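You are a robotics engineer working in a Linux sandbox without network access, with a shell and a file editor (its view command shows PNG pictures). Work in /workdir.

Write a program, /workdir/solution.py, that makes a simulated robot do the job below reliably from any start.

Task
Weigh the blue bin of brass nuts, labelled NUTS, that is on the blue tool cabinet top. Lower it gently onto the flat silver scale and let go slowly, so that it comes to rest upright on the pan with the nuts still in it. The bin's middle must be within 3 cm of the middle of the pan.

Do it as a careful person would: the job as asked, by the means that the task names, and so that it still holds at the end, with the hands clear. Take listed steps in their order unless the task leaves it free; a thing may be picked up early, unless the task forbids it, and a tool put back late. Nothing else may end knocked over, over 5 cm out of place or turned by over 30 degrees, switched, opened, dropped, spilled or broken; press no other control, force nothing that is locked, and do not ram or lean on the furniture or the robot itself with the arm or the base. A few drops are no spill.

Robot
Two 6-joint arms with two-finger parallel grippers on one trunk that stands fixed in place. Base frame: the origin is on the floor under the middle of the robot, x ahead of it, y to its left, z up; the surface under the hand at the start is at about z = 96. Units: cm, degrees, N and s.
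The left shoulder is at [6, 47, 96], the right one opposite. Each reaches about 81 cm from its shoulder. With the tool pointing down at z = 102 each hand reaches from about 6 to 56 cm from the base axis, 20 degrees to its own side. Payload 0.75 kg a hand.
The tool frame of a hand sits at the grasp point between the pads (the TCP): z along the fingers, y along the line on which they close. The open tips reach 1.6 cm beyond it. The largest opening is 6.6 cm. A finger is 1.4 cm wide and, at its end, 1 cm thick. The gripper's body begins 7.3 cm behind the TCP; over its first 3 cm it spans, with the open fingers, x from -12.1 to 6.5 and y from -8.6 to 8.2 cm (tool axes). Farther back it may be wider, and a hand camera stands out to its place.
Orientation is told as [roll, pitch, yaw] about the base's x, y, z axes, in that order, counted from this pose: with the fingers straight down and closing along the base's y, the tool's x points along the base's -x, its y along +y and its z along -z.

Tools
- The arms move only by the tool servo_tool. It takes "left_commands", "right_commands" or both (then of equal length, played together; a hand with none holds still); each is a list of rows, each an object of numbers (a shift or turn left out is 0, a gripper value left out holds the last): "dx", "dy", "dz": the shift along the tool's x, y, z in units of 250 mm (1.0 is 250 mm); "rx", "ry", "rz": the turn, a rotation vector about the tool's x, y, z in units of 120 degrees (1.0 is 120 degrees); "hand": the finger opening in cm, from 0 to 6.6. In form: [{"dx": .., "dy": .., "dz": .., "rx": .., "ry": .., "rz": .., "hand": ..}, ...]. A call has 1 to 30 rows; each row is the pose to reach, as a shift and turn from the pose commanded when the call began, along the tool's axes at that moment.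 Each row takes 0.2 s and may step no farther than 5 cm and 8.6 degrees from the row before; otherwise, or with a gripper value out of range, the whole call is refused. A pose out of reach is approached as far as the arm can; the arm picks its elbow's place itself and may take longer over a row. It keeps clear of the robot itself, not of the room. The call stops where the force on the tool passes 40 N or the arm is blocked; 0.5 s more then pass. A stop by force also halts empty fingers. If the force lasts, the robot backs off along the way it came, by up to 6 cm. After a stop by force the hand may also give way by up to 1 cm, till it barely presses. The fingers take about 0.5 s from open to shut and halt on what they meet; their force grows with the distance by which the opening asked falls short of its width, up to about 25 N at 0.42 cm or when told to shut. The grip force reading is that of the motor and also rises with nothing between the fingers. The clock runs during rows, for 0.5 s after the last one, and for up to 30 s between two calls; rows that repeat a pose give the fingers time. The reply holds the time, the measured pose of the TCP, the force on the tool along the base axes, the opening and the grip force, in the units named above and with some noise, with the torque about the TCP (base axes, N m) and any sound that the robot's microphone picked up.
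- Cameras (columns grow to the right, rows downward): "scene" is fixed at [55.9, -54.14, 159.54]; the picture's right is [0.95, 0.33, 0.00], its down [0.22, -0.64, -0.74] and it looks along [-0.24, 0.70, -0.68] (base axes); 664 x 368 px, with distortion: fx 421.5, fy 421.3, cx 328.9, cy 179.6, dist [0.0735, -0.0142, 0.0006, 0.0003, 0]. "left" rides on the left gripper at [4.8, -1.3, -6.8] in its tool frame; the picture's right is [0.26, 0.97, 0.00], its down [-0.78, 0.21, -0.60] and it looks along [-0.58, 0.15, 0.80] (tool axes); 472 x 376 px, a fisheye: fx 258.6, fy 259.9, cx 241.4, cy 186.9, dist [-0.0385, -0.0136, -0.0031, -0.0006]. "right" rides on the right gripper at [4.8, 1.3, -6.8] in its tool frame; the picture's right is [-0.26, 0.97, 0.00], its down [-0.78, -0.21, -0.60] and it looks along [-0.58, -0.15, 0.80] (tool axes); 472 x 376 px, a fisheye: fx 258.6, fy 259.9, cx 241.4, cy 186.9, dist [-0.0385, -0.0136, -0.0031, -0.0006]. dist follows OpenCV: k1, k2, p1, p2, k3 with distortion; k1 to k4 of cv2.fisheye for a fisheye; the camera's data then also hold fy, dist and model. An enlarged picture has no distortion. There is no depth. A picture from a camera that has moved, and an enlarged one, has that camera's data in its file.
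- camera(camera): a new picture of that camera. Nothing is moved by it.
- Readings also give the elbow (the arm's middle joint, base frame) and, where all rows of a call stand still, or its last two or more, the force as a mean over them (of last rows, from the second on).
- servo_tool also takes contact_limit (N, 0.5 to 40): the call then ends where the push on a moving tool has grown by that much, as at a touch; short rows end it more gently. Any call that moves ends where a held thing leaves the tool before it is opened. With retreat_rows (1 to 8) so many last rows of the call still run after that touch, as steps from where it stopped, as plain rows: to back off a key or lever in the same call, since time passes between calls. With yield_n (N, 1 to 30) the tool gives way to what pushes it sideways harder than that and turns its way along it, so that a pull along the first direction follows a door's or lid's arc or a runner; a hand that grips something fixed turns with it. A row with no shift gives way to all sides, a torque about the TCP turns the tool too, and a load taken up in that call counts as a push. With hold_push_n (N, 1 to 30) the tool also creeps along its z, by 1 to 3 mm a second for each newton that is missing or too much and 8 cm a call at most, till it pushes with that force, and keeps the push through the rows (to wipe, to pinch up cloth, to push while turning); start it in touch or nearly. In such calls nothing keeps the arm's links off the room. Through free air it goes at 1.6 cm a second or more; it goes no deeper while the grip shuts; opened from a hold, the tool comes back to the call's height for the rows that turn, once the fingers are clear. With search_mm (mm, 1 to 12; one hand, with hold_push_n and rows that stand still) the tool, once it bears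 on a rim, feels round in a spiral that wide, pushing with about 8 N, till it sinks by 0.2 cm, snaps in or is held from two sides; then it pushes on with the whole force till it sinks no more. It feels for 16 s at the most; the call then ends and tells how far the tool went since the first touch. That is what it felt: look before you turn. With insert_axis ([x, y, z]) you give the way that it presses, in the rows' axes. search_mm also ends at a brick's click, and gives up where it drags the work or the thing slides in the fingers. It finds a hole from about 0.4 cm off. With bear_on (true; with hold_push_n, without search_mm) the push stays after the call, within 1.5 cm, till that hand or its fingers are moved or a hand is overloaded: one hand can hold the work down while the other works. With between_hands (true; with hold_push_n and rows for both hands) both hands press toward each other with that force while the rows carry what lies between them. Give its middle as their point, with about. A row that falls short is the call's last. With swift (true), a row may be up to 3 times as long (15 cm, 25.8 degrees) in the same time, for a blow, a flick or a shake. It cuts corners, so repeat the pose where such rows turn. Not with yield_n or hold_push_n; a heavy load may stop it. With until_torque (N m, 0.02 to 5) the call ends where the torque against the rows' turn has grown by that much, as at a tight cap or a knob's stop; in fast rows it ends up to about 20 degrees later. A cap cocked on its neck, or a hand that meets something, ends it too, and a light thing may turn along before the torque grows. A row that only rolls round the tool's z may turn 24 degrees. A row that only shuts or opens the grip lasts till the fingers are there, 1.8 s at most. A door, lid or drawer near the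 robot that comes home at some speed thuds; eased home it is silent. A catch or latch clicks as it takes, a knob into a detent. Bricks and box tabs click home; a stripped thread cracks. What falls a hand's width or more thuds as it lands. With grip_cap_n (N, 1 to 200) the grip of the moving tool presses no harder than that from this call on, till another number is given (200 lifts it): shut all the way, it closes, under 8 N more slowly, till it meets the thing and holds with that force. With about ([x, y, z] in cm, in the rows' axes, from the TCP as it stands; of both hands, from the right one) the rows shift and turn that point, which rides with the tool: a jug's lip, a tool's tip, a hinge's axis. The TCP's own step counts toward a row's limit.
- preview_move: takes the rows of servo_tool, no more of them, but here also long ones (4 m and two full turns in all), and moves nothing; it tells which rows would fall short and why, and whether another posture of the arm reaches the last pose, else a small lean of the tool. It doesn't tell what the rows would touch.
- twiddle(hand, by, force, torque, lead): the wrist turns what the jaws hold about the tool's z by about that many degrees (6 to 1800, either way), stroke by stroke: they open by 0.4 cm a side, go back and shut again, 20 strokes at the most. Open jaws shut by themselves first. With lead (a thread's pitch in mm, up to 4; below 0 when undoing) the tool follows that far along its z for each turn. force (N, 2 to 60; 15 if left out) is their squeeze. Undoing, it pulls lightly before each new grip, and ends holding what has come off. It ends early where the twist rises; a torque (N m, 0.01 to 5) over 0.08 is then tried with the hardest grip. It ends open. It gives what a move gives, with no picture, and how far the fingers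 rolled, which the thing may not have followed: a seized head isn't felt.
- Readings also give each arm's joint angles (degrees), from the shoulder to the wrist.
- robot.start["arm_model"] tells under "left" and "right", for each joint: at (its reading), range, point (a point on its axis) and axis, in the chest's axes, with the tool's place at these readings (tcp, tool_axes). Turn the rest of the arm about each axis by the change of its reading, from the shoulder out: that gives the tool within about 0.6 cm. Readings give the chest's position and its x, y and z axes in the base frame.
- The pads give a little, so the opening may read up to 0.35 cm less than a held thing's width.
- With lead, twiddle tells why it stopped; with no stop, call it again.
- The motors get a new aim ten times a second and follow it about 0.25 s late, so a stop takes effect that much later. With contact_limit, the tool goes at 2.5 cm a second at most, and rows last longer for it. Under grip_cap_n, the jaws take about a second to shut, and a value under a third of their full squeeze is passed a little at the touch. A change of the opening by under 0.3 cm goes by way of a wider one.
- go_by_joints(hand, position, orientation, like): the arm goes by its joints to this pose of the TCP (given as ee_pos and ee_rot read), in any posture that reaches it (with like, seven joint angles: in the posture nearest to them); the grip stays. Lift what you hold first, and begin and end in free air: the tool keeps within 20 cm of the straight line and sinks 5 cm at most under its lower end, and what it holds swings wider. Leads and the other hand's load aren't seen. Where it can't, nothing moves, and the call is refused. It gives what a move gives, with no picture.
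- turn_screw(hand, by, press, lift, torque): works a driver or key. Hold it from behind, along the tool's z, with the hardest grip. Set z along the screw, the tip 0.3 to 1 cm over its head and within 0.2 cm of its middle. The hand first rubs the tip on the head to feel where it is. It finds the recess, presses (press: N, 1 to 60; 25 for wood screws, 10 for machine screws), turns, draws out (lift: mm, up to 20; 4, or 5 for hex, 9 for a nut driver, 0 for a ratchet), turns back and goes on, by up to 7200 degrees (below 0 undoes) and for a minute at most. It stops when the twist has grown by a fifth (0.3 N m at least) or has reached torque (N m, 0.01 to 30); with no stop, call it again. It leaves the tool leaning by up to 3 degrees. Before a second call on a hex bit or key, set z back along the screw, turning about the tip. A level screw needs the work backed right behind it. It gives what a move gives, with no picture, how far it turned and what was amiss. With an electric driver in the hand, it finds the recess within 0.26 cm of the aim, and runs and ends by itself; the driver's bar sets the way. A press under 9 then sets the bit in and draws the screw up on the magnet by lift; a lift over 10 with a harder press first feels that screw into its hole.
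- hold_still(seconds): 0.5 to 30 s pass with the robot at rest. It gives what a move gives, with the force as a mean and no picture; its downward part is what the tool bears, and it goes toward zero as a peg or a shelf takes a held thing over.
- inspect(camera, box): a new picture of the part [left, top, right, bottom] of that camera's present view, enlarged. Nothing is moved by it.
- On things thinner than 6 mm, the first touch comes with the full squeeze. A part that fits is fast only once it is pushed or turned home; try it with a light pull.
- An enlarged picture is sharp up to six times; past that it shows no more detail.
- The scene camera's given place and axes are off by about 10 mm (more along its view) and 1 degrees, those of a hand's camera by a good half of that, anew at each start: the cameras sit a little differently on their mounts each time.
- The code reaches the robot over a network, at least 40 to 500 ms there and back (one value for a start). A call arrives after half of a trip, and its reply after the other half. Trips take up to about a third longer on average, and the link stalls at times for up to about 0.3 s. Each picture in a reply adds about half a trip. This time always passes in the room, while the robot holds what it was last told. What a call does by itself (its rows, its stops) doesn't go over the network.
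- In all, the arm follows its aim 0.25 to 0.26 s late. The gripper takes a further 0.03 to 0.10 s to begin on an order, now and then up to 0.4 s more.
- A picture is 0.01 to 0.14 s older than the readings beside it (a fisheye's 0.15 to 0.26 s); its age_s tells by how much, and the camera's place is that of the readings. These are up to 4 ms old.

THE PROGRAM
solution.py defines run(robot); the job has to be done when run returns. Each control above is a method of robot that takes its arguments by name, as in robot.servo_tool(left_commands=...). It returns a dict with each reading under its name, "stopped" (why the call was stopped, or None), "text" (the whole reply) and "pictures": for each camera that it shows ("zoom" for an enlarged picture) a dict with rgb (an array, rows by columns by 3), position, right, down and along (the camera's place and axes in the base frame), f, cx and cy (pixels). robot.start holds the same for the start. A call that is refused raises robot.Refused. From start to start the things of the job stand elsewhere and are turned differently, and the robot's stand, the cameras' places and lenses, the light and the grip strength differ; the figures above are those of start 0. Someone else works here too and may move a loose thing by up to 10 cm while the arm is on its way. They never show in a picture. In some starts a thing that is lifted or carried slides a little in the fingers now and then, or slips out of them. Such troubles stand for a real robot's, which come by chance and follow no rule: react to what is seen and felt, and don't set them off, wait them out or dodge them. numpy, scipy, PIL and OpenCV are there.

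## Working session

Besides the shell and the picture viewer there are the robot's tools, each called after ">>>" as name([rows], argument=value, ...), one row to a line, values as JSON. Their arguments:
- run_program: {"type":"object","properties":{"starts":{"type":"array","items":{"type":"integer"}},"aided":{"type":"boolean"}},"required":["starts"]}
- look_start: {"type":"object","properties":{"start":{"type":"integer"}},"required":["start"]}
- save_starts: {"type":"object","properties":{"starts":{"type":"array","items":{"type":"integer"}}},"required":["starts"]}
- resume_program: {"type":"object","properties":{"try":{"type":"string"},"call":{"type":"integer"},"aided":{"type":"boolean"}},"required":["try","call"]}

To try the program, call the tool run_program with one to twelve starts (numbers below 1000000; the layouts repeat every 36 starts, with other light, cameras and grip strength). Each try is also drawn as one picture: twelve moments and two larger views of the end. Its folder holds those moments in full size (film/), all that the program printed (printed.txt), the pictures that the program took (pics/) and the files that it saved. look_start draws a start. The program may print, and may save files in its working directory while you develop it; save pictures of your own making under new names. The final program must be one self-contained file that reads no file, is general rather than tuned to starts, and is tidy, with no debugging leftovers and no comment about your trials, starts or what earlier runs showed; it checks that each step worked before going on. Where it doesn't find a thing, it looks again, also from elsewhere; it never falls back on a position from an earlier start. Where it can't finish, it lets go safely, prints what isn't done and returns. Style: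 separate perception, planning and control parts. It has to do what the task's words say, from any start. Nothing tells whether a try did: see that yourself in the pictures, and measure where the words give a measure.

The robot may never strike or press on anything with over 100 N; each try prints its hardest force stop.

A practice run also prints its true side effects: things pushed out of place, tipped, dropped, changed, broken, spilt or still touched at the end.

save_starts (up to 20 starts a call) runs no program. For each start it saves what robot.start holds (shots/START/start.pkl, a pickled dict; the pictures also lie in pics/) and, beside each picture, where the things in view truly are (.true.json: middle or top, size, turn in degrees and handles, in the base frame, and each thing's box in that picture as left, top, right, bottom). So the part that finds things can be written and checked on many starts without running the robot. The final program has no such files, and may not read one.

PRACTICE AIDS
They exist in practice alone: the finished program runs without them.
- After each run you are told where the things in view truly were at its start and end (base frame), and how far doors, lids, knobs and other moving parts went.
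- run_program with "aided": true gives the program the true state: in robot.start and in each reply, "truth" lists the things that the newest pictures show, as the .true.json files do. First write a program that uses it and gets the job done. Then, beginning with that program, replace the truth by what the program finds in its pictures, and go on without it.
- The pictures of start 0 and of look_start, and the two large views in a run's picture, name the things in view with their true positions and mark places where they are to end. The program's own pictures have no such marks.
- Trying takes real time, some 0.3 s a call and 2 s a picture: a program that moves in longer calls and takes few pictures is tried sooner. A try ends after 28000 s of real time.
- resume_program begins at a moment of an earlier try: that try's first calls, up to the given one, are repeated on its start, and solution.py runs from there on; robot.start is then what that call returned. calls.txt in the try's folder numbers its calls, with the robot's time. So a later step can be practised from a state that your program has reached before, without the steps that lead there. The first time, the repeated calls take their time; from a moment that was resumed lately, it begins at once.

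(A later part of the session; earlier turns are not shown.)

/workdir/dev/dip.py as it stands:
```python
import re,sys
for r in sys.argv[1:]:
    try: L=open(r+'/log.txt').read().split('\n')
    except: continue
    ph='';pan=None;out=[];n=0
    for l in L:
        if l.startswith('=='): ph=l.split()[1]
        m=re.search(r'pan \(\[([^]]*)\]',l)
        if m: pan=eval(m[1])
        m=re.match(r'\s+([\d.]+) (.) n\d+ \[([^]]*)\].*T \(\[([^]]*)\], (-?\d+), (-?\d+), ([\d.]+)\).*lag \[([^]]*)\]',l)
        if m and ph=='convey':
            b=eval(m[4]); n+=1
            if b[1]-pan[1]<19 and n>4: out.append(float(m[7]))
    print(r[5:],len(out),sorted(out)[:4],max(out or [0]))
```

```bash
cd /workdir && ls && cat dev/build.sh && wc -l src/* && cat src/10_head.py src/20_perception.py
```

```text
dev
old
pics
runs
shots
solution.py
src
start0
cd /workdir; if [ "$1" = final ]; then cat src/*.py > solution.py; else cat src/*.py dev/wrap.py > solution.py; fi; python3 -m pyflakes solution.py 2>/dev/null; wc -l solution.py
  120 src/10_head.py
  393 src/20_perception.py
  229 src/30_planning.py
  338 src/40_control.py
 1080 total
"""Weigh the blue bin of nuts: carry it by an end wall and set it down on the scale.

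Lengths are in cm and angles in degrees. A pose is a 4 x 4 matrix in the base frame.
The bin's frame lies in the middle of its underside, x along its length. The scale's
frame lies in the middle of the pan's surface, x pointing away from the display.
"""
import copy
import functools
import itertools
from dataclasses import dataclass

import cv2
import numpy as np
from scipy import ndimage
from scipy.spatial.distance import cdist
from scipy.spatial.transform import Rotation

TABLE_Z = 96.0
BIN_LENGTH, BIN_WIDTH, BIN_HEIGHT = 23.5, 15.0, 8.8
BIN_LIP, BIN_TAPER, BIN_WALL = 0.38, 0.47, 0.3
SCALE_LENGTH, SCALE_WIDTH, PAN_Z = 21.85, 16.8, TABLE_Z + 1.8
PLATE_MIDDLE = np.array([-1.8, 0.0, 0.0])
BUTTON, BUTTON_RADIUS = np.array([-10.4, -5.5, 0.2]), 0.85
PAN_TOLERANCE = 3.0
SIDES = {"left": 1, "right": -1}
OTHER = {"left": "right", "right": "left"}


class Setback(Exception):
    """A step did not work; the job is taken up again from a new look."""


class ForceStop(Setback):
    """A move was ended by the force on the tool."""


# ---------------------------------------------------------------- geometry

def make_pose(position=(0, 0, 0), rotation=np.eye(3)):
    pose = np.eye(4)
    pose[:3, :3], pose[:3, 3] = rotation, position
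    return pose


def shift(x=0.0, y=0.0, z=0.0):
    return make_pose((x, y, z))


def spin(axes, angles):
    return make_pose(rotation=Rotation.from_euler(axes, angles, degrees=True).as_matrix())


def level_pose(x, y, z, yaw):
    return shift(x, y, z) @ spin("z", yaw)


def inverse(pose):
    return np.linalg.inv(pose)


def transform(pose, points):
    return np.asarray(points) @ pose[:3, :3].T + pose[:3, 3]


def yaw_of(pose):
    return np.degrees(np.arctan2(pose[1, 0], pose[0, 0]))


def tilt_of(pose):
    return angle_between(pose[:3, 2], [0, 0, 1])


def difference(goal, pose):
    """The shift and the rotation vector (degrees) that take pose to goal, in base axes."""
    turn = Rotation.from_matrix(goal[:3, :3] @ pose[:3, :3].T).as_rotvec(degrees=True)
    return np.concatenate([goal[:3, 3] - pose[:3, 3], turn])


def advance(pose, step):
    """The pose after a step of the kind that difference gives."""
    turn = Rotation.from_rotvec(step[3:], degrees=True).as_matrix()
    return make_pose(pose[:3, 3] + step[:3], turn @ pose[:3, :3])


def size_of(step):
    return np.linalg.norm(step[:3]), np.linalg.norm(step[3:])


def near(goal, pose, tolerance):
    """Whether two poses agree within tolerance (cm, degrees)."""
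    return bool(np.all(np.less(size_of(difference(goal, pose)), tolerance)))


def unit(vectors):
    return vectors / np.linalg.norm(vectors, axis=-1, keepdims=True)


def angle_between(first, second):
    return np.degrees(np.arccos(np.clip(np.sum(unit(first) * unit(second), axis=-1), -1, 1)))


def grid(*axes):
    """Every combination of the axes' values, one to a row."""
    return np.stack(np.meshgrid(*axes, indexing="ij"), axis=-1).reshape(-1, len(axes))


def rounded_rectangle(length, width, radius):
    """Points about 1 cm apart round a rectangle with round corners, and their normals."""
    points, normals = [], []
    half = np.array([length / 2 - radius, width / 2 - radius, 0.0])
    corners = [half * signs for signs in ((1, 1, 0), (-1, 1, 0), (-1, -1, 0), (1, -1, 0))]
    for k, corner in enumerate(corners):
        for angle in np.radians(90 * k + np.array([15, 45, 75, 90])):
            normals.append(np.array([np.cos(angle), np.sin(angle), 0.0]))
            points.append(corner + radius * normals[-1])
        start, side = points[-1], corners[(k + 1) % 4] - corner
        for part in np.linspace(0, 1, int(np.linalg.norm(side)) + 1)[1:]:
            points.append(start + part * side)
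            normals.append(normals[-1])
    return np.array(points), np.array(normals)


# -------------------------------------------------------------- perception

# How far a pose may be from the one expected: three shifts and three turns.
RESTING = (5, 5, 0.02, 0.05, 0.05, 10)
LOOSE = (3, 3, 2, 6, 6, 10)
SCENE_CAMERA_ERROR = (0.7, 0.7, 0.7, 0.7, 0.7, 0.7)
HAND_CAMERA_ERROR = (0.6, 0.6, 0.6, 2.5, 2.5, 2.5)
# What the left hand's camera has clear between and above its open fingers: directions in
# radians to the right of and below its axis. The right hand's has the mirror image.
CLEAR_FIELD = ((-0.74, -0.72), (0.74, -0.72), (0.92, -0.45), (0.92, 0.25), (0.36, -0.15),
               (0.24, -0.08), (0.33, 0.72), (-0.6, 0.72), (-0.25, -0.3), (-0.92, -0.18),
               (-0.92, -0.45))
# Balls that cover a hand with shut fingers: how far along the tool's z, and the radius.
HAND_BALLS = ((0.5, 1.8), (-1.5, 2.4), (-4.0, 3.4), (-7.0, 4.5))
WORK_AREA_MIDDLE, WORK_AREA_EXTENT = (48.0, 0.0), (21, 81)
NEARBY = (12, 12)


@functools.cache
def field_margins():
    corners = np.rint(100 * np.array(CLEAR_FIELD) + 100).astype(np.int32)
    field = cv2.fillPoly(np.zeros((201, 201), np.uint8), [corners], 1)
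    return cv2.distanceTransform(field, cv2.DIST_L2, 3) / 100


def clear_margin(side, points):
    """How far (radians) points in a hand camera's frame lie inside its clear field."""
    radius = np.hypot(points[..., 0], points[..., 1]) + 1e-9
    gain = np.arctan2(radius, points[..., 2]) / radius
    column, row = (np.clip(100.5 + 100 * gain * offset, 0, 200).astype(int)
                   for offset in (SIDES[side] * points[..., 0], points[..., 1]))
    return field_margins()[row, column]


class Lens:
    """Maps points in a camera's frame to its pixels."""

    def __init__(self, picture):
        self.focal = np.array([picture["f"], picture.get("fy", picture["f"])])
        self.centre = np.array([picture["cx"], picture["cy"]])
        self.size = np.array(picture["rgb"].shape[1::-1])
        self.fisheye = picture.get("model") == "fisheye"
        self.dist = np.asarray(picture.get("dist", np.zeros(5)))

    def pixels(self, points):
        k = self.dist
        depth = np.maximum(points[..., 2], 1e-3)
        x, y = (np.clip(points[..., i] / depth, -2.5, 2.5) for i in (0, 1))
        r2 = x * x + y * y
        if self.fisheye:
            angle = np.arctan(np.sqrt(r2))
            gain = angle * np.polyval([*k[::-1], 1], angle ** 2) / (np.sqrt(r2) + 1e-9)
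            x, y = x * gain, y * gain
        else:
            gain = np.polyval([k[4], k[1], k[0], 1], np.minimum(r2, 2))
            x, y = (x * gain + 2 * k[2] * x * y + k[3] * (r2 + 2 * x * x),
                    y * gain + 2 * k[3] * x * y + k[2] * (r2 + 2 * y * y))
        return np.stack([x, y], axis=-1) * self.focal + self.centre

    def box(self, points, margin):
        """The part of the picture round these points, or None if it is not worth enlarging."""
        pixels, margin = self.pixels(points), self.focal * np.radians(margin)
        corners = np.clip([pixels.min(axis=0) - margin, pixels.max(axis=0) + margin], 0, self.size)
        share = (corners[1] - corners[0]) / self.size
        if share.min() < 0.1 or share.max() > 0.8:
            return None
        return corners.astype(int).ravel().tolist()


def camera_pose(picture):
    axes = np.array([picture["right"], picture["down"], picture["along"]]).T
    return make_pose(picture["position"], Rotation.from_matrix(axes).as_matrix())


class View:
    """A picture as colour layers, with the camera's pose as given and as corrected."""

    def __init__(self, camera, picture):
        self.camera, self.lens = camera, Lens(picture)
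        self.given = self.pose = camera_pose(picture)
        self.spread = HAND_CAMERA_ERROR if camera in SIDES else SCENE_CAMERA_ERROR
        rgb = cv2.GaussianBlur(picture["rgb"].astype(np.float32), (0, 0), 0.7)
        red, green, blue = np.moveaxis(rgb, -1, 0)
        self.layers = {
            "blue": (blue - np.maximum(red, green) - np.maximum(green - red, 0)) / (blue + 15),
            "tint": (blue - (red + green) / 2) / 150,
            "bright": np.log(rgb.mean(axis=-1) + 20),
            "brass": (np.minimum(red, green) - blue) / (red + 15),
        }

    def blank_out(self, hand):
        """Marks as unknown what the fingers of a hand at this pose may hide."""
        hidden = np.zeros(self.lens.size[::-1], np.uint8)
        sphere = unit(grid((-1, 0.01, 1), (-1, 0, 1), (-1, 0, 1)))
        for along, radius in HAND_BALLS:
            ball = transform(inverse(self.pose) @ hand, radius * sphere + [0, 0, along])
            cv2.fillConvexPoly(hidden, cv2.convexHull(self.lens.pixels(ball).astype(np.int32)), 1)
        for layer in self.layers.values():
            layer[hidden > 0] = np.nan

    def sample(self, layer, points):
        """The layer where base-frame points appear, NaN where the picture cannot show them."""
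        points = transform(inverse(self.pose), points)
        pixels = self.lens.pixels(points)
        values = ndimage.map_coordinates(self.layers[layer], [pixels[..., 1], pixels[..., 0]],
                                         order=1, cval=np.nan)
        if self.camera in SIDES:
            values[clear_margin(self.camera, points) == 0] = np.nan
        return values


class Prism:
    """An upright convex shape that is told from its surroundings by one colour layer."""

    layer = edge_layer = least_step = least_support = None

    def __init__(self, top, bottom, normals):
        self.top, self.bottom = top, bottom
        self.tangents = np.cross([0, 0, 1], normals)
        self.normals = np.cross(self.tangents, top - bottom)
        self.middle = (top.mean(axis=0) + bottom.mean(axis=0)) / 2

    def outline(self, pose, eye):
        """Points of the silhouette seen from eye, and the outward direction at each."""
        eye = transform(inverse(pose), eye)
        facing = ((eye - self.bottom) * self.normals).sum(axis=1) > 0
        points = [np.where(facing[:, None], self.bottom, self.top)]
        tangents = [self.tangents]
        parts = np.linspace(0, 1, int(self.top[0, 2] - self.bottom[0, 2]) + 1)[1:-1, None]
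        for i in np.flatnonzero(facing != np.roll(facing, 1)):
            foot, head = ((ring[i] + ring[i - 1]) / 2 for ring in (self.bottom, self.top))
            points.append(foot + parts * (head - foot))
            tangents.append(np.tile(head - foot, (len(parts), 1)))
        points = np.concatenate(points)
        outward = unit(np.cross(np.concatenate(tangents), points - eye))
        outward *= np.sign(((points - self.middle) * outward).sum(axis=1))[:, None]
        return transform(pose, points), outward @ pose[:3, :3].T

    def edges(self, view, pose, window):
        """How far outward of each silhouette point the picture has the edge (NaN: none)."""
        eye = view.pose[:3, 3]
        points, outward = self.outline(pose, eye)
        pixel = np.linalg.norm(points - eye, axis=1).mean() / view.lens.focal[0]
        stride = max(pixel / 2, window / 25)
        count = int(np.ceil(window / stride)) + 4
        offsets = np.arange(-count, count + 1) * stride
        lines = points[:, None] + offsets[None, :, None] * outward[:, None]
        values = view.sample(self.edge_layer, lines)
        steps = np.nan_to_num(values[:, :-6] - values[:, 6:])
        steps *= self.plausible(view.sample("blue", lines))
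        offsets = offsets[3:-3]
        best = np.argmax(steps * np.exp(-0.5 * (offsets / window) ** 2), axis=1)
        peak = steps[np.arange(len(points)), best]
        crest = np.abs(np.arange(len(offsets)) - best[:, None]) <= 4
        weights = np.maximum(steps - 0.6 * peak[:, None], 0) * crest + 1e-12
        found = (weights * offsets).sum(axis=1) / weights.sum(axis=1)
        return points, outward, np.where(peak > self.least_step, found, np.nan), pixel


class BinShape(Prism):
    layer, edge_layer, least_step, least_support = "blue", "tint", 0.08, 0.5

    def __init__(self):
        body, normals = rounded_rectangle(BIN_LENGTH, BIN_WIDTH, 1.0)
        rim = body + normals * [0, BIN_LIP, 0] + [0, 0, BIN_HEIGHT]
        super().__init__(rim, body - BIN_TAPER * normals + [0, 0, 0.25], normals)
        self.probes = grid(np.linspace(-10.8, 10.8, 4), np.linspace(-6.5, 6.5, 3), (0.8, 8.2))

    def plausible(self, blue):
        return (blue[:, :-6] > 0.25) & (blue[:, 6:] < 0.45)

    def likeness(self, values):
        return np.nan_to_num(np.clip((values - 0.35) / 0.2, -0.5, 0.5)).mean(axis=-1)


class ScaleShape(Prism):
    layer, edge_layer, least_step, least_support = "bright", "bright", 0.1, 0.4

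    def __init__(self):
        plate, normals = rounded_rectangle(SCALE_LENGTH, SCALE_WIDTH, 2.0)
        plate += PLATE_MIDDLE
        super().__init__(plate, plate - [0, 0, 0.4], normals)
        self.probes = np.concatenate([(plate + side * normals)[::4] for side in (-1.3, 1.3)])

    def plausible(self, blue):
        return (blue[:, :-6] < 0.3) & (blue[:, 6:] < 0.3)

    def likeness(self, values):
        inner, outer = np.split(values, 2, axis=-1)
        return np.nan_to_num(np.clip((inner - outer) / 0.3, -0.5, 1)).mean(axis=-1)


BIN, SCALE = BinShape(), ScaleShape()


class Thing:
    """A shape at an estimated pose."""

    def __init__(self, shape, pose):
        self.shape, self.pose = shape, pose

    def support(self, views):
        """The share of the silhouette that the pictures show where the pose puts it."""
        return np.mean([np.mean(np.abs(self.shape.edges(view, self.pose, 0.6)[2]) < 0.3)
                        for view in views])

    def confirmed(self, views):
        return self.support(views) >= self.shape.least_support


def search(shape, views, middle, extent, cell=0.5):
    """The two level poses, turned well apart, near middle that look most like the shape."""
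    heights, level = np.unique(shape.probes[:, 2], return_inverse=True)
    border = int(np.linalg.norm(shape.probes[:, :2], axis=1).max() / cell) + 1
    counts = [int(half / cell) for half in extent]
    axes = [np.arange(-count - border, count + border + 1) * cell for count in counts]
    lattice = (middle + grid(*axes, heights)).reshape(*map(len, axes), -1, 3)
    maps = [view.sample(shape.layer, lattice) for view in views]
    places = border + grid(*(np.arange(0, 2 * count + 1, 3) for count in counts))
    options = []
    for yaw in range(-90, 90, 6):
        offsets = np.rint(transform(spin("z", yaw), shape.probes)[:, :2] / cell).astype(int)
        i, j = np.moveaxis(places[:, None] + offsets, -1, 0)
        scores = sum(shape.likeness(values[i, j, level]) for values in maps)
        options.append((scores.max(), yaw, *lattice[(*places[scores.argmax()], 0)][:2]))
    best = max(options)
    rival = max(option for option in options if 40 < abs(option[1] - best[1]) < 140)
    return [level_pose(x, y, middle[2], yaw) for _, yaw, x, y in (best, rival)]


def align(view, things):
    """Turns a camera's pose until the things lie roughly where its picture shows them."""
    eye, swing = view.pose[:3, 3], np.linspace(-3.6, 3.6, 19) * view.spread[-1]
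    turns = grid(swing, swing, swing[1::2]) @ view.pose[:3, :3].T
    matrices = Rotation.from_rotvec(turns, degrees=True).as_matrix()
    scores = -0.006 * ((turns / view.spread[-1]) ** 2).sum(axis=1)
    for thing in things:
        rays = transform(thing.pose, thing.shape.probes) - eye
        scores += thing.shape.likeness(view.sample(thing.shape.layer, eye + rays @ matrices))
    view.pose = advance(view.pose, np.concatenate([np.zeros(3), turns[scores.argmax()]]))


def fit(things, views, priors, windows=(2.5, 1.8, 1.2, 0.8, 0.5, 0.4)):
    """Moves things and cameras until the silhouettes lie on the edges in the pictures.

    priors maps each thing or view that may move to its expected pose and the spread of that.
    """
    slots = {item: slice(6 * k, 6 * k + 6) for k, item in enumerate(priors)}
    for window in np.repeat(windows, 3):
        matrix, vector = np.zeros((6 * len(slots),) * 2), np.zeros(6 * len(slots))
        for item, (expected, spread) in priors.items():
            weights = np.asarray(spread, dtype=float) ** -2
            matrix[slots[item], slots[item]] += np.diag(weights)
            vector[slots[item]] += weights * difference(expected, item.pose)
        for thing, view in itertools.product(things, views):
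            points, outward, found, pixel = thing.shape.edges(view, thing.pose, window)
            rows = np.zeros((len(points), len(vector)))
            for item, sign in ((thing, 1), (view, -1)):
                if item in slots:
                    lever = np.radians(np.cross(points - item.pose[:3, 3], outward))
                    rows[:, slots[item]] = sign * np.hstack([outward, lever])
            trust = np.nan_to_num(1 / (1 + (3 * found / window) ** 2) ** 2)
            weights = trust / (0.15 ** 2 + pixel ** 2 + (window / 3) ** 2)
            matrix += rows.T @ (weights[:, None] * rows)
            vector += rows.T @ (weights * np.nan_to_num(found))
        step = np.linalg.solve(matrix, vector)
        for item, slot in slots.items():
            item.pose = advance(item.pose, step[slot])


def refit(shape, guess, views, spread):
    thing = Thing(shape, guess)
    fit([thing], views, {thing: (guess, spread)})
    return thing


def settled(pose):
    """The bin's pose set flat on the cabinet top or on the pan; None unless it nearly is so."""
    for height in (TABLE_Z, PAN_Z):
        if abs(pose[2, 3] - height) < 0.8 and tilt_of(pose) < 3.5:
            return level_pose(*pose[:2, 3], height, yaw_of(pose))
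    return None


def button_contrast(pose, views):
    """How much darker than the plate round it the tare button's place looks."""
    ring = np.array([[np.cos(a), np.sin(a), 0] for a in np.radians(range(0, 360, 30))])
    spots = transform(pose, BUTTON + np.array([0.55 * ring, 1.5 * ring]))
    levels = [np.median(view.sample("bright", spots), axis=1) for view in views]
    return np.nansum([plate - button for button, plate in levels])


def facing_button(pose, views):
    """The scale's outline fits two poses: turns this one round if the button says so."""
    turned = pose @ shift(*(2 * PLATE_MIDDLE)) @ spin("z", 180)
    return turned if button_contrast(turned, views) > button_contrast(pose, views) + 0.5 else pose


def shows_nuts(pose, views):
    """Whether brass is seen on the floor of the bin at this pose."""
    floor = transform(pose, grid(np.arange(-10, 10.1, 0.5), np.arange(-6, 6.1, 0.5), (1.2,)))
    return any(np.sum(view.sample("brass", floor) > 0.15) >= 4 for view in views)


class Tracker:
    """Keeps the poses of the bin and the scale, and of the cameras that have stayed put."""

    def __init__(self):
        self.bin = self.scale = None
        self.calibrated = {}

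    def places(self):
        return np.array([self.bin.pose[:3, 3], self.scale.pose[:3, 3]])

    def knows(self, view):
        known = self.calibrated.get(view.camera)
        return known is not None and near(view.given, known.given, (2.0, 2.5))

    def recall(self, views):
        """Gives the cameras that have stayed put their corrected poses; returns those views."""
        steady = [view for view in views if self.knows(view)]
        for view in steady:
            known = self.calibrated[view.camera]
            view.pose = known.pose @ inverse(known.given) @ view.given
        return steady

    def merit(self, things, views):
        """How well things explain the pictures. A scale is likelier to have stayed put, and
        things are likelier to face the robot than to stand crosswise."""
        return sum(thing.support(views) + 0.25 * (thing is self.scale)
                   + 0.1 * abs(thing.pose[0, 0]) for thing in things)

    def explain(self, views, hypotheses):
        """Fits each hypothesis (things and their spreads) with the cameras; returns the best."""
        results = []
        for spreads in hypotheses:
            things, copies = list(spreads), [copy.copy(view) for view in views]
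            priors = {thing: (thing.pose, spread) for thing, spread in spreads.items() if spread}
            for view in itertools.filterfalse(self.knows, copies):
                align(view, things)
                priors[view] = (view.given, view.spread)
            fit(things, copies, priors)
            results.append((things, copies))
        return max(results, key=lambda result: self.merit(*result))

    def interpret(self, views):
        """The likeliest bin and scale in the whole work area, and the views corrected by them."""
        self.recall(views)
        guesses = [search(BIN, [view], [*WORK_AREA_MIDDLE, TABLE_Z], WORK_AREA_EXTENT)[0]
                   for view in views] + ([self.bin.pose] if self.bin else [])
        spread = LOOSE if self.bin else RESTING
        [found], views = self.explain(views, [{Thing(BIN, guess): spread} for guess in guesses])
        flat = settled(found.pose)
        pose, spread = (found.pose, LOOSE) if flat is None else (flat, RESTING)
        guesses = search(SCALE, views, [*WORK_AREA_MIDDLE, PAN_Z], WORK_AREA_EXTENT)
        scales = [{Thing(SCALE, guess): RESTING} for guess in guesses]
        scales += [{self.scale: None}] if self.scale else []
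        return self.explain(views, [{Thing(BIN, pose): spread} | scale for scale in scales])

    def keep(self, things, views):
        if things[1] is not self.scale:
            things[1].pose = facing_button(things[1].pose, views)
        self.bin, self.scale = things

    def survey(self, views):
        """Looks for both things anew; keeps them and the cameras' poses if they are confirmed."""
        things, views = self.interpret(views)
        if not all(thing is self.scale or thing.confirmed(views) for thing in things):
            return False
        self.keep(things, views)
        self.calibrated = {view.camera: view for view in views}
        return True

    def follow(self, views, expected, hand, resting):
        """Finds the bin near its expected pose, and the scale should it have been moved."""
        views = self.recall(views)
        for view in views:
            view.blank_out(hand)
        kept, found = (refit(BIN, guess, views, LOOSE)
                       for guess in (expected, search(BIN, views, expected[:3, 3], NEARBY)[0]))
        if found.support(views) < kept.support(views) + 0.05:
            found = kept
        if found.support(views) < BIN.least_support / 2:
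            return False
        if resting and (flat := settled(found.pose)) is not None:
            found = refit(BIN, flat, views, RESTING)
        guess = search(SCALE, views, self.scale.pose[:3, 3], NEARBY)[0]
        moved = refit(SCALE, guess, views, RESTING)
        scale = max(self.scale, moved, key=lambda thing: self.merit([thing], views))
        self.keep([found, scale], views)
        return True
```

```bash
cd /workdir && cat src/30_planning.py src/40_control.py
```

```text
# ---------------------------------------------------------------- planning

SHOULDER = np.array([6.0, 47.0, 96.0])
LINK_LENGTH, WRIST_TO_TCP = 30.3, 20.0
# Distances from shoulder to wrist. A stretched arm moves in jerks, and the friction of its
# joints reads as a large force on the tool: beyond full reach, enough to stop a move.
LEAST_REACH, EASY_REACH, LONG_REACH, FULL_REACH = 25.0, 56.0, 58.2, 58.8
WRIST_BEND = (20.0, 121.0)
DOWN = make_pose(rotation=np.diag([-1.0, 1.0, -1.0]))
CARRY_Z = PAN_Z + 2.0
LIFT_OFF, STANDOFF = 3.0, 7.0
# The longest part of a route, and the largest turn, between two looks at the carried bin.
LEG = (3.0, 8.0)
LOWEST_LOOKOUT = 121.0
# Set down square, the bin would press the tare button; turned and shifted, its corner clears it.
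LANDING = level_pose(0.4, 1.4, 0.0, -15.0)
PARKING_DISTANCE = 19.0
BOX = grid((-13, 0, 13), (-9, 9), (0, BIN_HEIGHT))


def skeleton(side, hand):
    """Shoulder, elbow, wrist and TCP of an arm whose hand has this pose."""
    shoulder = SHOULDER * [1, SIDES[side], 1]
    wrist = transform(hand, [0, 0, -WRIST_TO_TCP])
    along = unit(wrist - shoulder)
    rise = np.sqrt(max(LINK_LENGTH ** 2 - np.sum((wrist - shoulder) ** 2) / 4, 0))
    elbow = (shoulder + wrist) / 2 + rise * unit([0, 0, 1] - along * along[2])
    return np.array([shoulder, elbow, wrist, hand[:3, 3]])


def body(side, hand):
    """Points along an arm whose hand has this pose."""
    joints = skeleton(side, hand)
    return np.linspace(joints[:-1], joints[1:], 7).reshape(-1, 3)


def stretch(side, hand):
    shoulder, _, wrist, _ = skeleton(side, hand)
    return np.linalg.norm(wrist - shoulder)


def shoulder_angle(side, hand):
    """How far the upper arm is raised from hanging straight down."""
    shoulder, _, wrist, _ = skeleton(side, hand)
    bend = np.arccos(min(stretch(side, hand) / (2 * LINK_LENGTH), 1))
    return angle_between(wrist - shoulder, [0, 0, -1]) + np.degrees(bend)


def raised(side, hand, angle):
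    """The hand's pose with the whole arm swung up about its shoulder."""
    shoulder, _, wrist, _ = skeleton(side, hand)
    axis = unit(np.cross(wrist - shoulder, [0, 0, 1]))
    swing = make_pose(shoulder, Rotation.from_rotvec(angle * axis, degrees=True).as_matrix())
    return swing @ shift(*-shoulder) @ hand


def reachable(side, hand, reach):
    shoulder, elbow, wrist, tcp = skeleton(side, hand)
    return (LEAST_REACH < np.linalg.norm(wrist - shoulder) < reach
            and WRIST_BEND[0] < angle_between(wrist - elbow, tcp - wrist) < WRIST_BEND[1])


def within_reach(side, hand):
    """The pose, drawn toward the shoulder if it lies beyond the arm's full reach."""
    shoulder, _, wrist, _ = skeleton(side, hand)
    excess = max(stretch(side, hand) - FULL_REACH - 0.3, 0)
    return shift(*(excess * unit(shoulder - wrist))) @ hand


def grip_on_wall(side, tilt):
    """The hand's pose in the bin's frame: astride the near end wall, leaning to its own side."""
    depth = np.interp(tilt, (45, 55), (2.3, 1.2))
    return (shift(-(BIN_LENGTH - BIN_WALL) / 2, 0, BIN_HEIGHT - depth)
            @ spin("XZ", (-SIDES[side] * tilt, -SIDES[side] * 90)) @ DOWN)


def way_out(hand):
    """Two poses that take open fingers out of the bin: up off its rim, then back along them."""
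    above = shift(z=LIFT_OFF) @ hand
    return above, above @ shift(z=(STANDOFF - LIFT_OFF) / hand[2, 2])


def plan_route(start, goal):
    """Level poses of the bin, just above the scale: up, back from whatever stands behind the
    scale, then across to the goal."""
    first = level_pose(*start[:2, 3], CARRY_Z, yaw_of(start))
    last = level_pose(*goal[:2, 3], CARRY_Z, yaw_of(goal))
    corner = level_pose(min(first[0, 3], last[0, 3]), first[1, 3], CARRY_Z, yaw_of(start))
    route = [first]
    for end in (corner, last):
        begin, step = route[-1], difference(end, route[-1])
        distance, angle = size_of(step)
        count = int(np.ceil(max((distance - 1.0) / LEG[0], (angle - 3.0) / LEG[1])))
        route += [advance(begin, step * k / count) for k in range(1, count + 1)]
    return route


def facing_away(pose):
    """The bin is alike at both ends: of its two poses, the one with x away from the robot."""
    return pose if pose[0, 0] >= 0 else pose @ spin("z", 180)


def corner_heights(pose):
    corners = grid((-1, 1), (-1, 1), (0,)) * [BIN_LENGTH / 2, BIN_WIDTH / 2, 0]
    return transform(pose, corners)[:, 2]


@dataclass
class Carry:
    side: str
    grip: np.ndarray
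    start: np.ndarray
    goal: np.ndarray

    def sweep(self):
        """Points that the carrying arm passes through."""
        first, last = self.start @ self.grip, self.goal @ self.grip
        hands = [first, *way_out(first), last, *way_out(last)]
        return np.concatenate([body(self.side, hand) for hand in hands])


def plan_carry(start, goal):
    """The arm and grip that take the bin from start to goal, if any. The hand leans no more
    than it takes to keep the arm well bent."""
    poses = [start, goal, *plan_route(start, goal)]
    best, least_cost = None, np.inf
    for tilt, side in itertools.product(range(15, 55, 3), SIDES):
        grip = grip_on_wall(side, tilt)
        hands = [*way_out(start @ grip), *(pose @ grip for pose in poses)]
        reach = max(stretch(side, hand) for hand in hands)
        cost = (tilt + 3 * max(tilt - 45, 0)
                + 8 * max(reach - EASY_REACH, 0) + 30 * max(reach - LONG_REACH, 0))
        if cost < least_cost and all(reachable(side, hand, FULL_REACH) for hand in hands):
            best, least_cost = Carry(side, grip, start, goal), cost
    return best


def plan_job(bin_pose, scale_pose):
    """A carry onto the pan or, if no one arm can do that, to a place beside the scale."""
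    start = facing_away(bin_pose)
    carry = plan_carry(start, facing_away(scale_pose @ LANDING))
    if carry is None and abs(start[1, 3] - scale_pose[1, 3]) > PARKING_DISTANCE + 2:
        beside = scale_pose[1, 3] + np.copysign(PARKING_DISTANCE, start[1, 3] - scale_pose[1, 3])
        carry = plan_carry(start, level_pose(scale_pose[0, 3], beside, TABLE_Z, 0))
    return carry


def shaded(points, eye, arm):
    """The share of the points that an arm hides from eye."""
    lines = np.linspace(points, eye, 14)[1:]
    gaps = cdist(lines.reshape(-1, 3), arm).min(axis=1).reshape(lines.shape[:2]).min(axis=0)
    return np.clip((12 - gaps) / 5, 0, 1).mean()


@dataclass
class Lookouts:
    poses: dict
    targets: np.ndarray

    def suit(self, carry, targets):
        """Whether the free hand can watch this carry from its lookout without hindering it."""
        watcher = OTHER[carry.side]
        room = cdist(body(watcher, self.poses[watcher]), carry.sweep()).min()
        return room > 18 and np.all(np.linalg.norm(targets - self.targets, axis=1) < (12, 5))


class Scout:
    """Chooses the poses from which the hands' cameras look at the bin and the scale."""

    def __init__(self, scene_eye, mounts):
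        self.scene_eye, self.mounts = scene_eye, mounts

    def aim(self, side, eye, sights):
        """The hand's pose that best frames sights from eye, and the share framed."""
        angles = grid(SIDES[side] * np.arange(-100, 51, 10), range(-60, 11, 7))
        hands = Rotation.from_euler("ZY", angles, degrees=True).as_matrix() @ DOWN[:3, :3]
        mount = self.mounts[side]
        margins = clear_margin(side, (sights - eye) @ (hands @ mount[:3, :3]))
        framed = np.clip(margins / 0.12, 0, 1).mean(axis=1)
        for k in np.argsort(-framed)[:12]:
            hand = make_pose(eye - hands[k] @ mount[:3, 3], hands[k])
            if hand[2, 3] > LOWEST_LOOKOUT and reachable(side, hand, EASY_REACH):
                return hand, framed[k]
        return None, 0.0

    def lookout(self, side, targets, other_arm, farthest):
        """A near, steep view across the scene camera's, hiding nothing, clear of the other arm."""
        weights = np.array([1, 2])
        sights = (np.repeat(targets, weights, axis=0)[:, None] + BOX).reshape(-1, 3)
        options = []
        across = SIDES[side] * np.arange(-18, 49, 6)
        for eye in grid(range(8, farthest + 1, 6), across, range(124, 143, 6)):
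            hand, framed = self.aim(side, eye, sights)
            if hand is None:
                continue
            arm, rays = body(side, hand), eye - targets
            flaws = (np.linalg.norm(rays, axis=1) / 16
                     + np.maximum(angle_between(rays, [0, 0, 1]) - 40, 0) / 8
                     + np.maximum(45 - angle_between(rays, self.scene_eye - targets), 0) / 5)
            hidden = 1 - framed + shaded(sights, self.scene_eye, arm)
            hidden += 0.5 * shaded(sights, eye, other_arm)
            crowding = max(24 - cdist(arm, other_arm).min(), 0)
            options.append((weights @ flaws + 40 * hidden + 5 * crowding, hand))
        return min(options, key=lambda option: option[0])[1]

    def plan(self, targets, carry=None):
        """Lookouts for both hands: clear of the carry if one is planned, else well back."""
        holder, sweep, farthest = "left", [SHOULDER], 26
        if carry:
            holder, sweep, farthest = carry.side, carry.sweep(), 44
        watcher = OTHER[holder]
        poses = {watcher: self.lookout(watcher, targets, sweep, farthest)}
        poses[holder] = self.lookout(holder, targets, body(watcher, poses[watcher]), farthest)
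        return Lookouts(poses, targets)


def faults(bin_pose, scale_pose):
    """What keeps the bin's place from being the one asked for."""
    x, y, z = transform(inverse(scale_pose), bin_pose[:3, 3])
    button = transform(inverse(bin_pose) @ scale_pose, BUTTON)
    beyond = np.maximum(np.abs(button[:2]) - [BIN_LENGTH / 2, BIN_WIDTH / 2], 0)
    checks = {
        "the bin does not stand upright on the pan": abs(z) > 0.8 or tilt_of(bin_pose) > 4,
        "the bin is not in the middle of the pan": np.hypot(x, y) > PAN_TOLERANCE - 0.4,
        "the bin stands on the tare button": np.linalg.norm(beyond) < BUTTON_RADIUS / 2,
    }
    return [fault for fault, applies in checks.items() if applies]


# ----------------------------------------------------------------- control

# Gaits: the longest row and the longest stretch between two readings of the hand's pose.
TRAVEL, CAREFUL, CREEP = (3.5, 100.0), (1.0, 1.6), (0.2, 1.0)
# The shoulder sticks: it rises once its aim leads by more than the one angle (which grows with
# the arm's stretch), and it sinks once the aim leads by less than the other.
RISING_LEAD, SINKING_LEAD = ((35.0, 57.0), (1.0, 2.4)), 0.8
NUDGE = np.repeat([0.4, 0.8], 3)
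WIDE_OPEN, ON_WALL = 6.6, (0.1, 0.9)
FIRM_TOUCH = 18.0
GRIP_SAG, LANDING_PITCH, HOP = 3.0, 1.0, 2.5
SEARCH_SPOTS = ((46, 0), (46, 35), (46, -35))
ATTEMPTS = 12


class Link:
    """The robot, with the readings of its latest reply."""

    def __init__(self, robot):
        self.robot, self.readings = robot, dict(robot.start)

    def call(self, control, **arguments):
        try:
            reply = getattr(self.robot, control)(**arguments)
        except self.robot.Refused as refusal:
            raise Setback(f"{control} was refused ({refusal})") from refusal
        self.readings.update(reply)
        return reply

    def view(self, camera, box=None):
        if box is None:
            return View(camera, self.call("camera", camera=camera)["pictures"][camera])
        return View(camera, self.call("inspect", camera=camera, box=box)["pictures"]["zoom"])


class Arm:
    """One arm. Its joints are soft, so every move is reckoned from the measured pose."""

    def __init__(self, link, side):
        self.link, self.side = link, side
        self.aim = self.pose
        self.stops = 0

    def reading(self, name):
        return self.link.readings[f"{self.side}_{name}"]

    @property
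    def pose(self):
        return shift(*self.reading("ee_pos")) @ spin("xyz", self.reading("ee_rot")) @ DOWN

    @property
    def holding(self):
        return ON_WALL[0] < self.reading("width") < ON_WALL[1]

    def play(self, aims, openings):
        rows = []
        for aim, opening in zip(aims, openings):
            values = difference(inverse(self.aim) @ aim, np.eye(4)) / np.repeat([25, 120], 3)
            rows.append(dict(zip(("dx", "dy", "dz", "rx", "ry", "rz"), values.tolist())))
            if opening is not None:
                rows[-1]["hand"] = float(opening)
        reply = self.link.call("servo_tool", **{f"{self.side}_commands": rows})
        if reply["stopped"]:
            self.aim = self.pose
            kind = ForceStop if "force" in reply["stopped"] else Setback
            raise kind(f"the {self.side} arm was stopped ({reply['stopped']})")
        self.aim = aims[-1]

    def primed(self, step):
        """The aim at which the shoulder is about to give, the way that step needs it to."""
        hands = self.pose, advance(self.pose, step), self.aim
        now, then, aimed = (shoulder_angle(self.side, hand) for hand in hands)
        lead, change = aimed - now, 0.0
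        if then > now + 0.15:
            change = max(np.interp(stretch(self.side, self.pose), *RISING_LEAD) - lead, 0)
        elif then < now - 0.15:
            change = min(SINKING_LEAD - lead, 0)
        return raised(self.side, self.aim, np.clip(change, -3, 3))

    def nudge(self, step, gait, prime=False):
        """Changes the aim by step, or by as much of it as the gait allows, easing in and out."""
        pace, stride = gait
        distance, angle = size_of(step)
        step = step / max(distance / stride, angle / (3 * stride), 1)
        start = self.primed(step) if prime else self.aim
        step = difference(within_reach(self.side, advance(start, step)), start)
        distance, angle = size_of(step)
        count = int(np.pi / 2 * max(distance / pace, angle / min(3 * pace, 5.5))) + 1
        parts = (1 - np.cos(np.linspace(0, np.pi, count + 1)[0 if prime else 1:])) / 2
        aims = [advance(start, step * part) for part in (*parts, 1.0)]
        try:
            for first in range(0, len(aims), 30):
                self.play(aims[first:first + 30], itertools.repeat(None))
        except ForceStop:
            if not self.excuse_stop():
                raise

    def excuse_stop(self):
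        """Whether to put a stop down to friction: only in a stretched arm, and only twice."""
        excused = self.stops < 2 and stretch(self.side, self.pose) > EASY_REACH
        self.stops = self.stops + 1 if excused else 0
        return excused

    def move(self, goal, gait, tolerance=(3.0, 6.0), corrections=4):
        """Goes to goal and corrects what is left, until it is within tolerance (cm, degrees)."""
        strides = int(size_of(difference(goal, self.pose))[0] / gait[1]) + 1
        for _ in range(strides + corrections):
            if near(goal, self.pose, tolerance):
                return
            self.nudge(difference(goal, self.pose), gait, prime=True)

    def set_fingers(self, *openings):
        self.play([self.aim] * len(openings), openings)

    def pinch(self):
        """Shuts the fingers slowly, so that they do not jerk the bin."""
        self.set_fingers(*np.linspace(WIDE_OPEN, 0, 19)[1:], 0, 0)

    def release(self):
        """Eases the grip first, then opens slowly."""
        self.set_fingers(*np.repeat([0.32, 0.65, 1.0], 4), *np.linspace(1.4, WIDE_OPEN, 14))

    def touch_down(self, goal=None, step=0.4):
        """Sinks toward goal, or straight down, until the hand stops following; then eases off."""
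        line = self.pose if goal is None else goal
        stalls, patience = 0, 7
        for _ in range(40):
            height = self.pose[2, 3]
            correction = np.clip(0.5 * difference(line, self.pose), -NUDGE, NUDGE) * (stalls == 0)
            correction[2] = -step
            self.nudge(correction, CREEP)
            followed = (height - self.pose[2, 3]) / step
            stalls, patience = (0, 4) if followed > 0.35 else (stalls + 1, patience)
            if stalls == patience or (followed < 0.6 and self.reading("force")[2] > FIRM_TOUCH):
                self.nudge(difference(shift(z=step * stalls / 2), np.eye(4)), CREEP)
                return
        raise Setback("nothing bore the bin as it was lowered")

    def withdraw(self):
        for waypoint in way_out(self.pose):
            self.move(waypoint, CAREFUL, (0.8, 3.0), corrections=2)


class Job:
    """Looks, carries the bin and looks again, until it stands on the pan."""

    def __init__(self, robot):
        self.link = Link(robot)
        self.arms = {side: Arm(self.link, side) for side in SIDES}
        views = {camera: View(camera, picture)
                 for camera, picture in robot.start["pictures"].items()}
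        self.lenses = {camera: view.lens for camera, view in views.items()}
        self.scene_pose = views["scene"].pose
        self.mounts = {side: inverse(self.arms[side].pose) @ views[side].pose for side in SIDES}
        self.scout = Scout(self.scene_pose[:3, 3], self.mounts)
        self.tracker = Tracker()
        self.lookouts = self.lookouts_for(*self.tracker.interpret(list(views.values()))[0])
        self.in_hand = None
        self.dropped = False
        self.overhead_views = []
        self.undone = []

    def lookouts_for(self, *things):
        poses = [thing.pose for thing in things]
        return self.scout.plan(np.array(poses)[:, :3, 3], plan_job(*poses))

    def frame(self, camera, targets):
        """The box of this camera's picture to enlarge on targets, if any."""
        if targets is None:
            return None
        pose, margin = self.scene_pose, 3.0
        if camera in SIDES:
            pose, margin = self.arms[camera].pose @ self.mounts[camera], 6.0
        sights = (targets[:, None] + BOX * [1.15, 1.3, 1]).reshape(-1, 3)
        return self.lenses[camera].box(transform(inverse(pose), sights), margin)

    def look(self, sides, targets=None):
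        """Pictures from these hands and from the scene camera."""
        return [self.link.view(camera, self.frame(camera, targets)) for camera in (*sides, "scene")]

    def take_lookouts(self):
        """Sends first the hand whose lookout lies farther from the other hand."""
        def room(side):
            return size_of(difference(self.lookouts.poses[side], self.arms[OTHER[side]].pose))[0]

        for side in sorted(SIDES, key=room, reverse=True):
            self.arms[side].move(self.lookouts.poses[side], TRAVEL)

    def survey(self):
        """Finds the bin and the scale, from other lookouts if need be."""
        self.take_lookouts()
        if self.tracker.survey(self.look(SIDES, self.lookouts.targets)):
            return
        for x, y in SEARCH_SPOTS:
            self.lookouts = self.scout.plan(np.array([(x, y + 12, PAN_Z), (x, y - 12, PAN_Z)]))
            self.take_lookouts()
            if self.tracker.survey(self.look(SIDES)):
                return
        raise Setback("the bin and the scale were not both found")

    def watch(self, carry, expected, resting=False):
        """The bin's pose as the free hand and the scene camera see it. The goal keeps its
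        place on the scale, should that be moved."""
        scale = self.tracker.scale
        targets = np.array([expected[:3, 3], scale.pose[:3, 3]])
        views = self.look([OTHER[carry.side]], targets)
        if not self.tracker.follow(views, expected, self.arms[carry.side].pose, resting):
            raise Setback("the bin is out of sight")
        carry.goal = self.tracker.scale.pose @ inverse(scale.pose) @ carry.goal
        return facing_away(self.tracker.bin.pose)

    def grasp(self, arm, carry):
        hand, goal = carry.start @ carry.grip, carry.goal
        above, standoff = way_out(hand)
        for stage in ((standoff, TRAVEL, (0.6, 2.0)), (above, CAREFUL, (0.6, 2.0)),
                      (hand, CAREFUL, (0.35, 1.5))):
            arm.move(*stage)
            if not near(self.watch(carry, carry.start, resting=True), carry.start, (1.2, 5.0)):
                raise Setback("the bin has been moved")
            if not near(goal, carry.goal, (1.2, 5.0)):
                raise Setback("the scale has been moved")
        if not near(hand, arm.pose, (1.2, 5.0)):
            raise Setback("the hand did not get to the bin's wall")
        arm.pinch()
        if not arm.holding:
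            raise Setback("the fingers missed the bin's wall")
        seen = self.watch(carry, carry.start, resting=True)
        self.in_hand, self.dropped = inverse(arm.pose) @ seen @ spin("y", GRIP_SAG), False

    def check_hold(self, arm, carry, resting=False):
        """Sees how the bin hangs in the hand now, and returns its pose."""
        if not arm.holding:
            raise Setback("the bin has slipped out")
        expected = arm.pose @ self.in_hand
        seen = self.watch(carry, expected, resting)
        trust = 0.6 if near(seen, expected, (1.0, 4.0)) and not resting else 1.0
        self.in_hand = inverse(arm.pose) @ advance(expected, trust * difference(seen, expected))
        if not near(seen @ carry.grip, arm.pose, (2.6, 22.0)):
            self.dropped = True
            raise Setback("the bin has slid too far in the fingers")
        return seen

    def steer(self, arm, carry, pose):
        """Brings the held bin to pose, until it is seen near it with no corner hanging low."""
        for _ in range(8):
            arm.move(pose @ inverse(self.in_hand), CAREFUL, (0.6, 1.5), corrections=1)
            seen = self.check_hold(arm, carry)
            if near(seen, pose, (1.2, 4.0)) and corner_heights(seen).min() > PAN_Z + 1.0:
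                return
        raise Setback("the bin could not be kept on its route")

    def convey(self, arm, carry):
        route = plan_route(carry.start, carry.goal)
        self.steer(arm, carry, route[0])
        while len(route) > 1:
            self.steer(arm, carry, route[1])
            route = plan_route(route[1], carry.goal)

    def set_down(self, arm, carry):
        """Lowers the bin and lets go, once it is seen to sit flat at the goal, without having
        slid down in the fingers on the way."""
        for tolerance in (0.6, 0.7, 0.8, 1.0):
            arm.touch_down(carry.goal @ spin("y", LANDING_PITCH) @ inverse(self.in_hand))
            expected = arm.pose @ self.in_hand
            seen = self.check_hold(arm, carry, resting=True)
            seated = near(seen, carry.goal, (tolerance, 4 * tolerance)) and tilt_of(seen) < 1.0
            if seated and expected[2, 3] - seen[2, 3] < 0.9:
                arm.release()
                self.in_hand = None
                self.overhead_views = [self.link.view(arm.side)]
                arm.withdraw()
                self.overhead_views.append(self.link.view(arm.side))
                return
            arm.move(shift(z=HOP) @ carry.goal @ inverse(self.in_hand), CREEP, (0.6, 1.5))
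        raise Setback("the bin could not be seated at its goal")

    def let_go(self):
        """Sets down whatever a hand holds and brings the hands up clear of it."""
        if self.in_hand is not None and not any(arm.holding for arm in self.arms.values()):
            self.dropped = True
        self.in_hand = None
        for arm in self.arms.values():
            width = arm.reading("width")
            steps = ((arm.touch_down, arm.holding),
                     (arm.release, ON_WALL[0] < width < WIDE_OPEN - 1),
                     (arm.withdraw, arm.pose[2, 3] < CARRY_Z + BIN_HEIGHT + 2),
                     (arm.release, width <= ON_WALL[0]))
            for step in [step for step, needed in steps if needed]:
                try:
                    step()
                except Setback as setback:
                    print(f"While letting go: {setback}.")

    def in_place(self):
        """Looks at the bin and notes what is not done; returns whether it can stay as it is."""
        self.undone = ["the bin's place could not be checked"]
        self.survey()
        self.undone = faults(self.tracker.bin.pose, self.tracker.scale.pose)
        if self.dropped:
            self.undone.append("the bin slipped and has not been set down gently since")
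        if self.undone:
            return False
        views = [*self.overhead_views, *self.tracker.calibrated.values()]
        if not shows_nuts(self.tracker.bin.pose, views):
            self.undone.append("no nuts are seen in the bin")
        return True

    def move_bin(self):
        carry = plan_job(self.tracker.bin.pose, self.tracker.scale.pose)
        if carry is None:
            raise Setback("neither arm can carry the bin from where it stands")
        if not self.lookouts.suit(carry, self.tracker.places()):
            self.lookouts = self.lookouts_for(self.tracker.bin, self.tracker.scale)
            return
        arm = self.arms[carry.side]
        self.grasp(arm, carry)
        self.convey(arm, carry)
        self.set_down(arm, carry)

    def run(self):
        for attempts_left in range(ATTEMPTS, -1, -1):
            try:
                if self.in_place() or attempts_left == 0:
                    break
                self.move_bin()
            except Setback as setback:
                print(f"Setback: {setback}.")
                self.let_go()
        if self.undone:
            print(f"Not done: {'; '.join(self.undone)}.")
        else:
            print("The bin stands on the pan with its nuts, and the hands are clear.")


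def run(robot):
    Job(robot).run()
```

```bash
cd /workdir && ls runs | tail -12; cat dev/w.sh; grep NUTS runs/021_*/log.txt | head -30; python dev/dip.py runs/021_* 2>&1 | tail -20
```

```text
020_start31
020_start4
020_start7
020_start85
021_start10
021_start13
021_start2
021_start222
021_start3
021_start31
021_start4
021_start85
sed -E 's/ scale \[[^]]*\] [-0-9.]+//; s/ pan \(.*\)//; s/follow ok=True [0-9.]+s //; s/ free.*//; s/, /,/g; s/  +/ /g; s/ sup .*ERR/ ERR/' runs/$1/log.txt | cut -c1-200
runs/021_start10/log.txt:NUTS [64, 80, 0, 20, 34]
runs/021_start13/log.txt:NUTS [0, 16, 0, 13, 3]
runs/021_start2/log.txt:NUTS [0, 42, 0, 35, 31]
runs/021_start222/log.txt:NUTS [0, 39, 0, 31, 7]
runs/021_start3/log.txt:NUTS [52, 60, 3, 0, 35]
runs/021_start31/log.txt:NUTS [0, 5, 0, 18, 31]
runs/021_start4/log.txt:NUTS [0, 20, 0, 0, 0]
runs/021_start85/log.txt:NUTS [18, 20, 0, 0, 0]
021_start10 12 [99.1, 99.5, 99.6, 99.6] 100.2
021_start13 13 [99.3, 99.3, 99.4, 99.4] 99.7
021_start2 12 [99.3, 99.7, 99.8, 99.8] 100.5
021_start222 13 [99.7, 99.7, 99.8, 99.8] 100.1
021_start3 14 [99.4, 99.4, 99.5, 99.5] 100.5
021_start31 11 [99.4, 99.4, 99.5, 99.6] 99.9
021_start4 12 [99.4, 99.4, 99.5, 99.5] 99.7
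021_start85 13 [99.4, 99.5, 99.5, 99.6] 99.8
```

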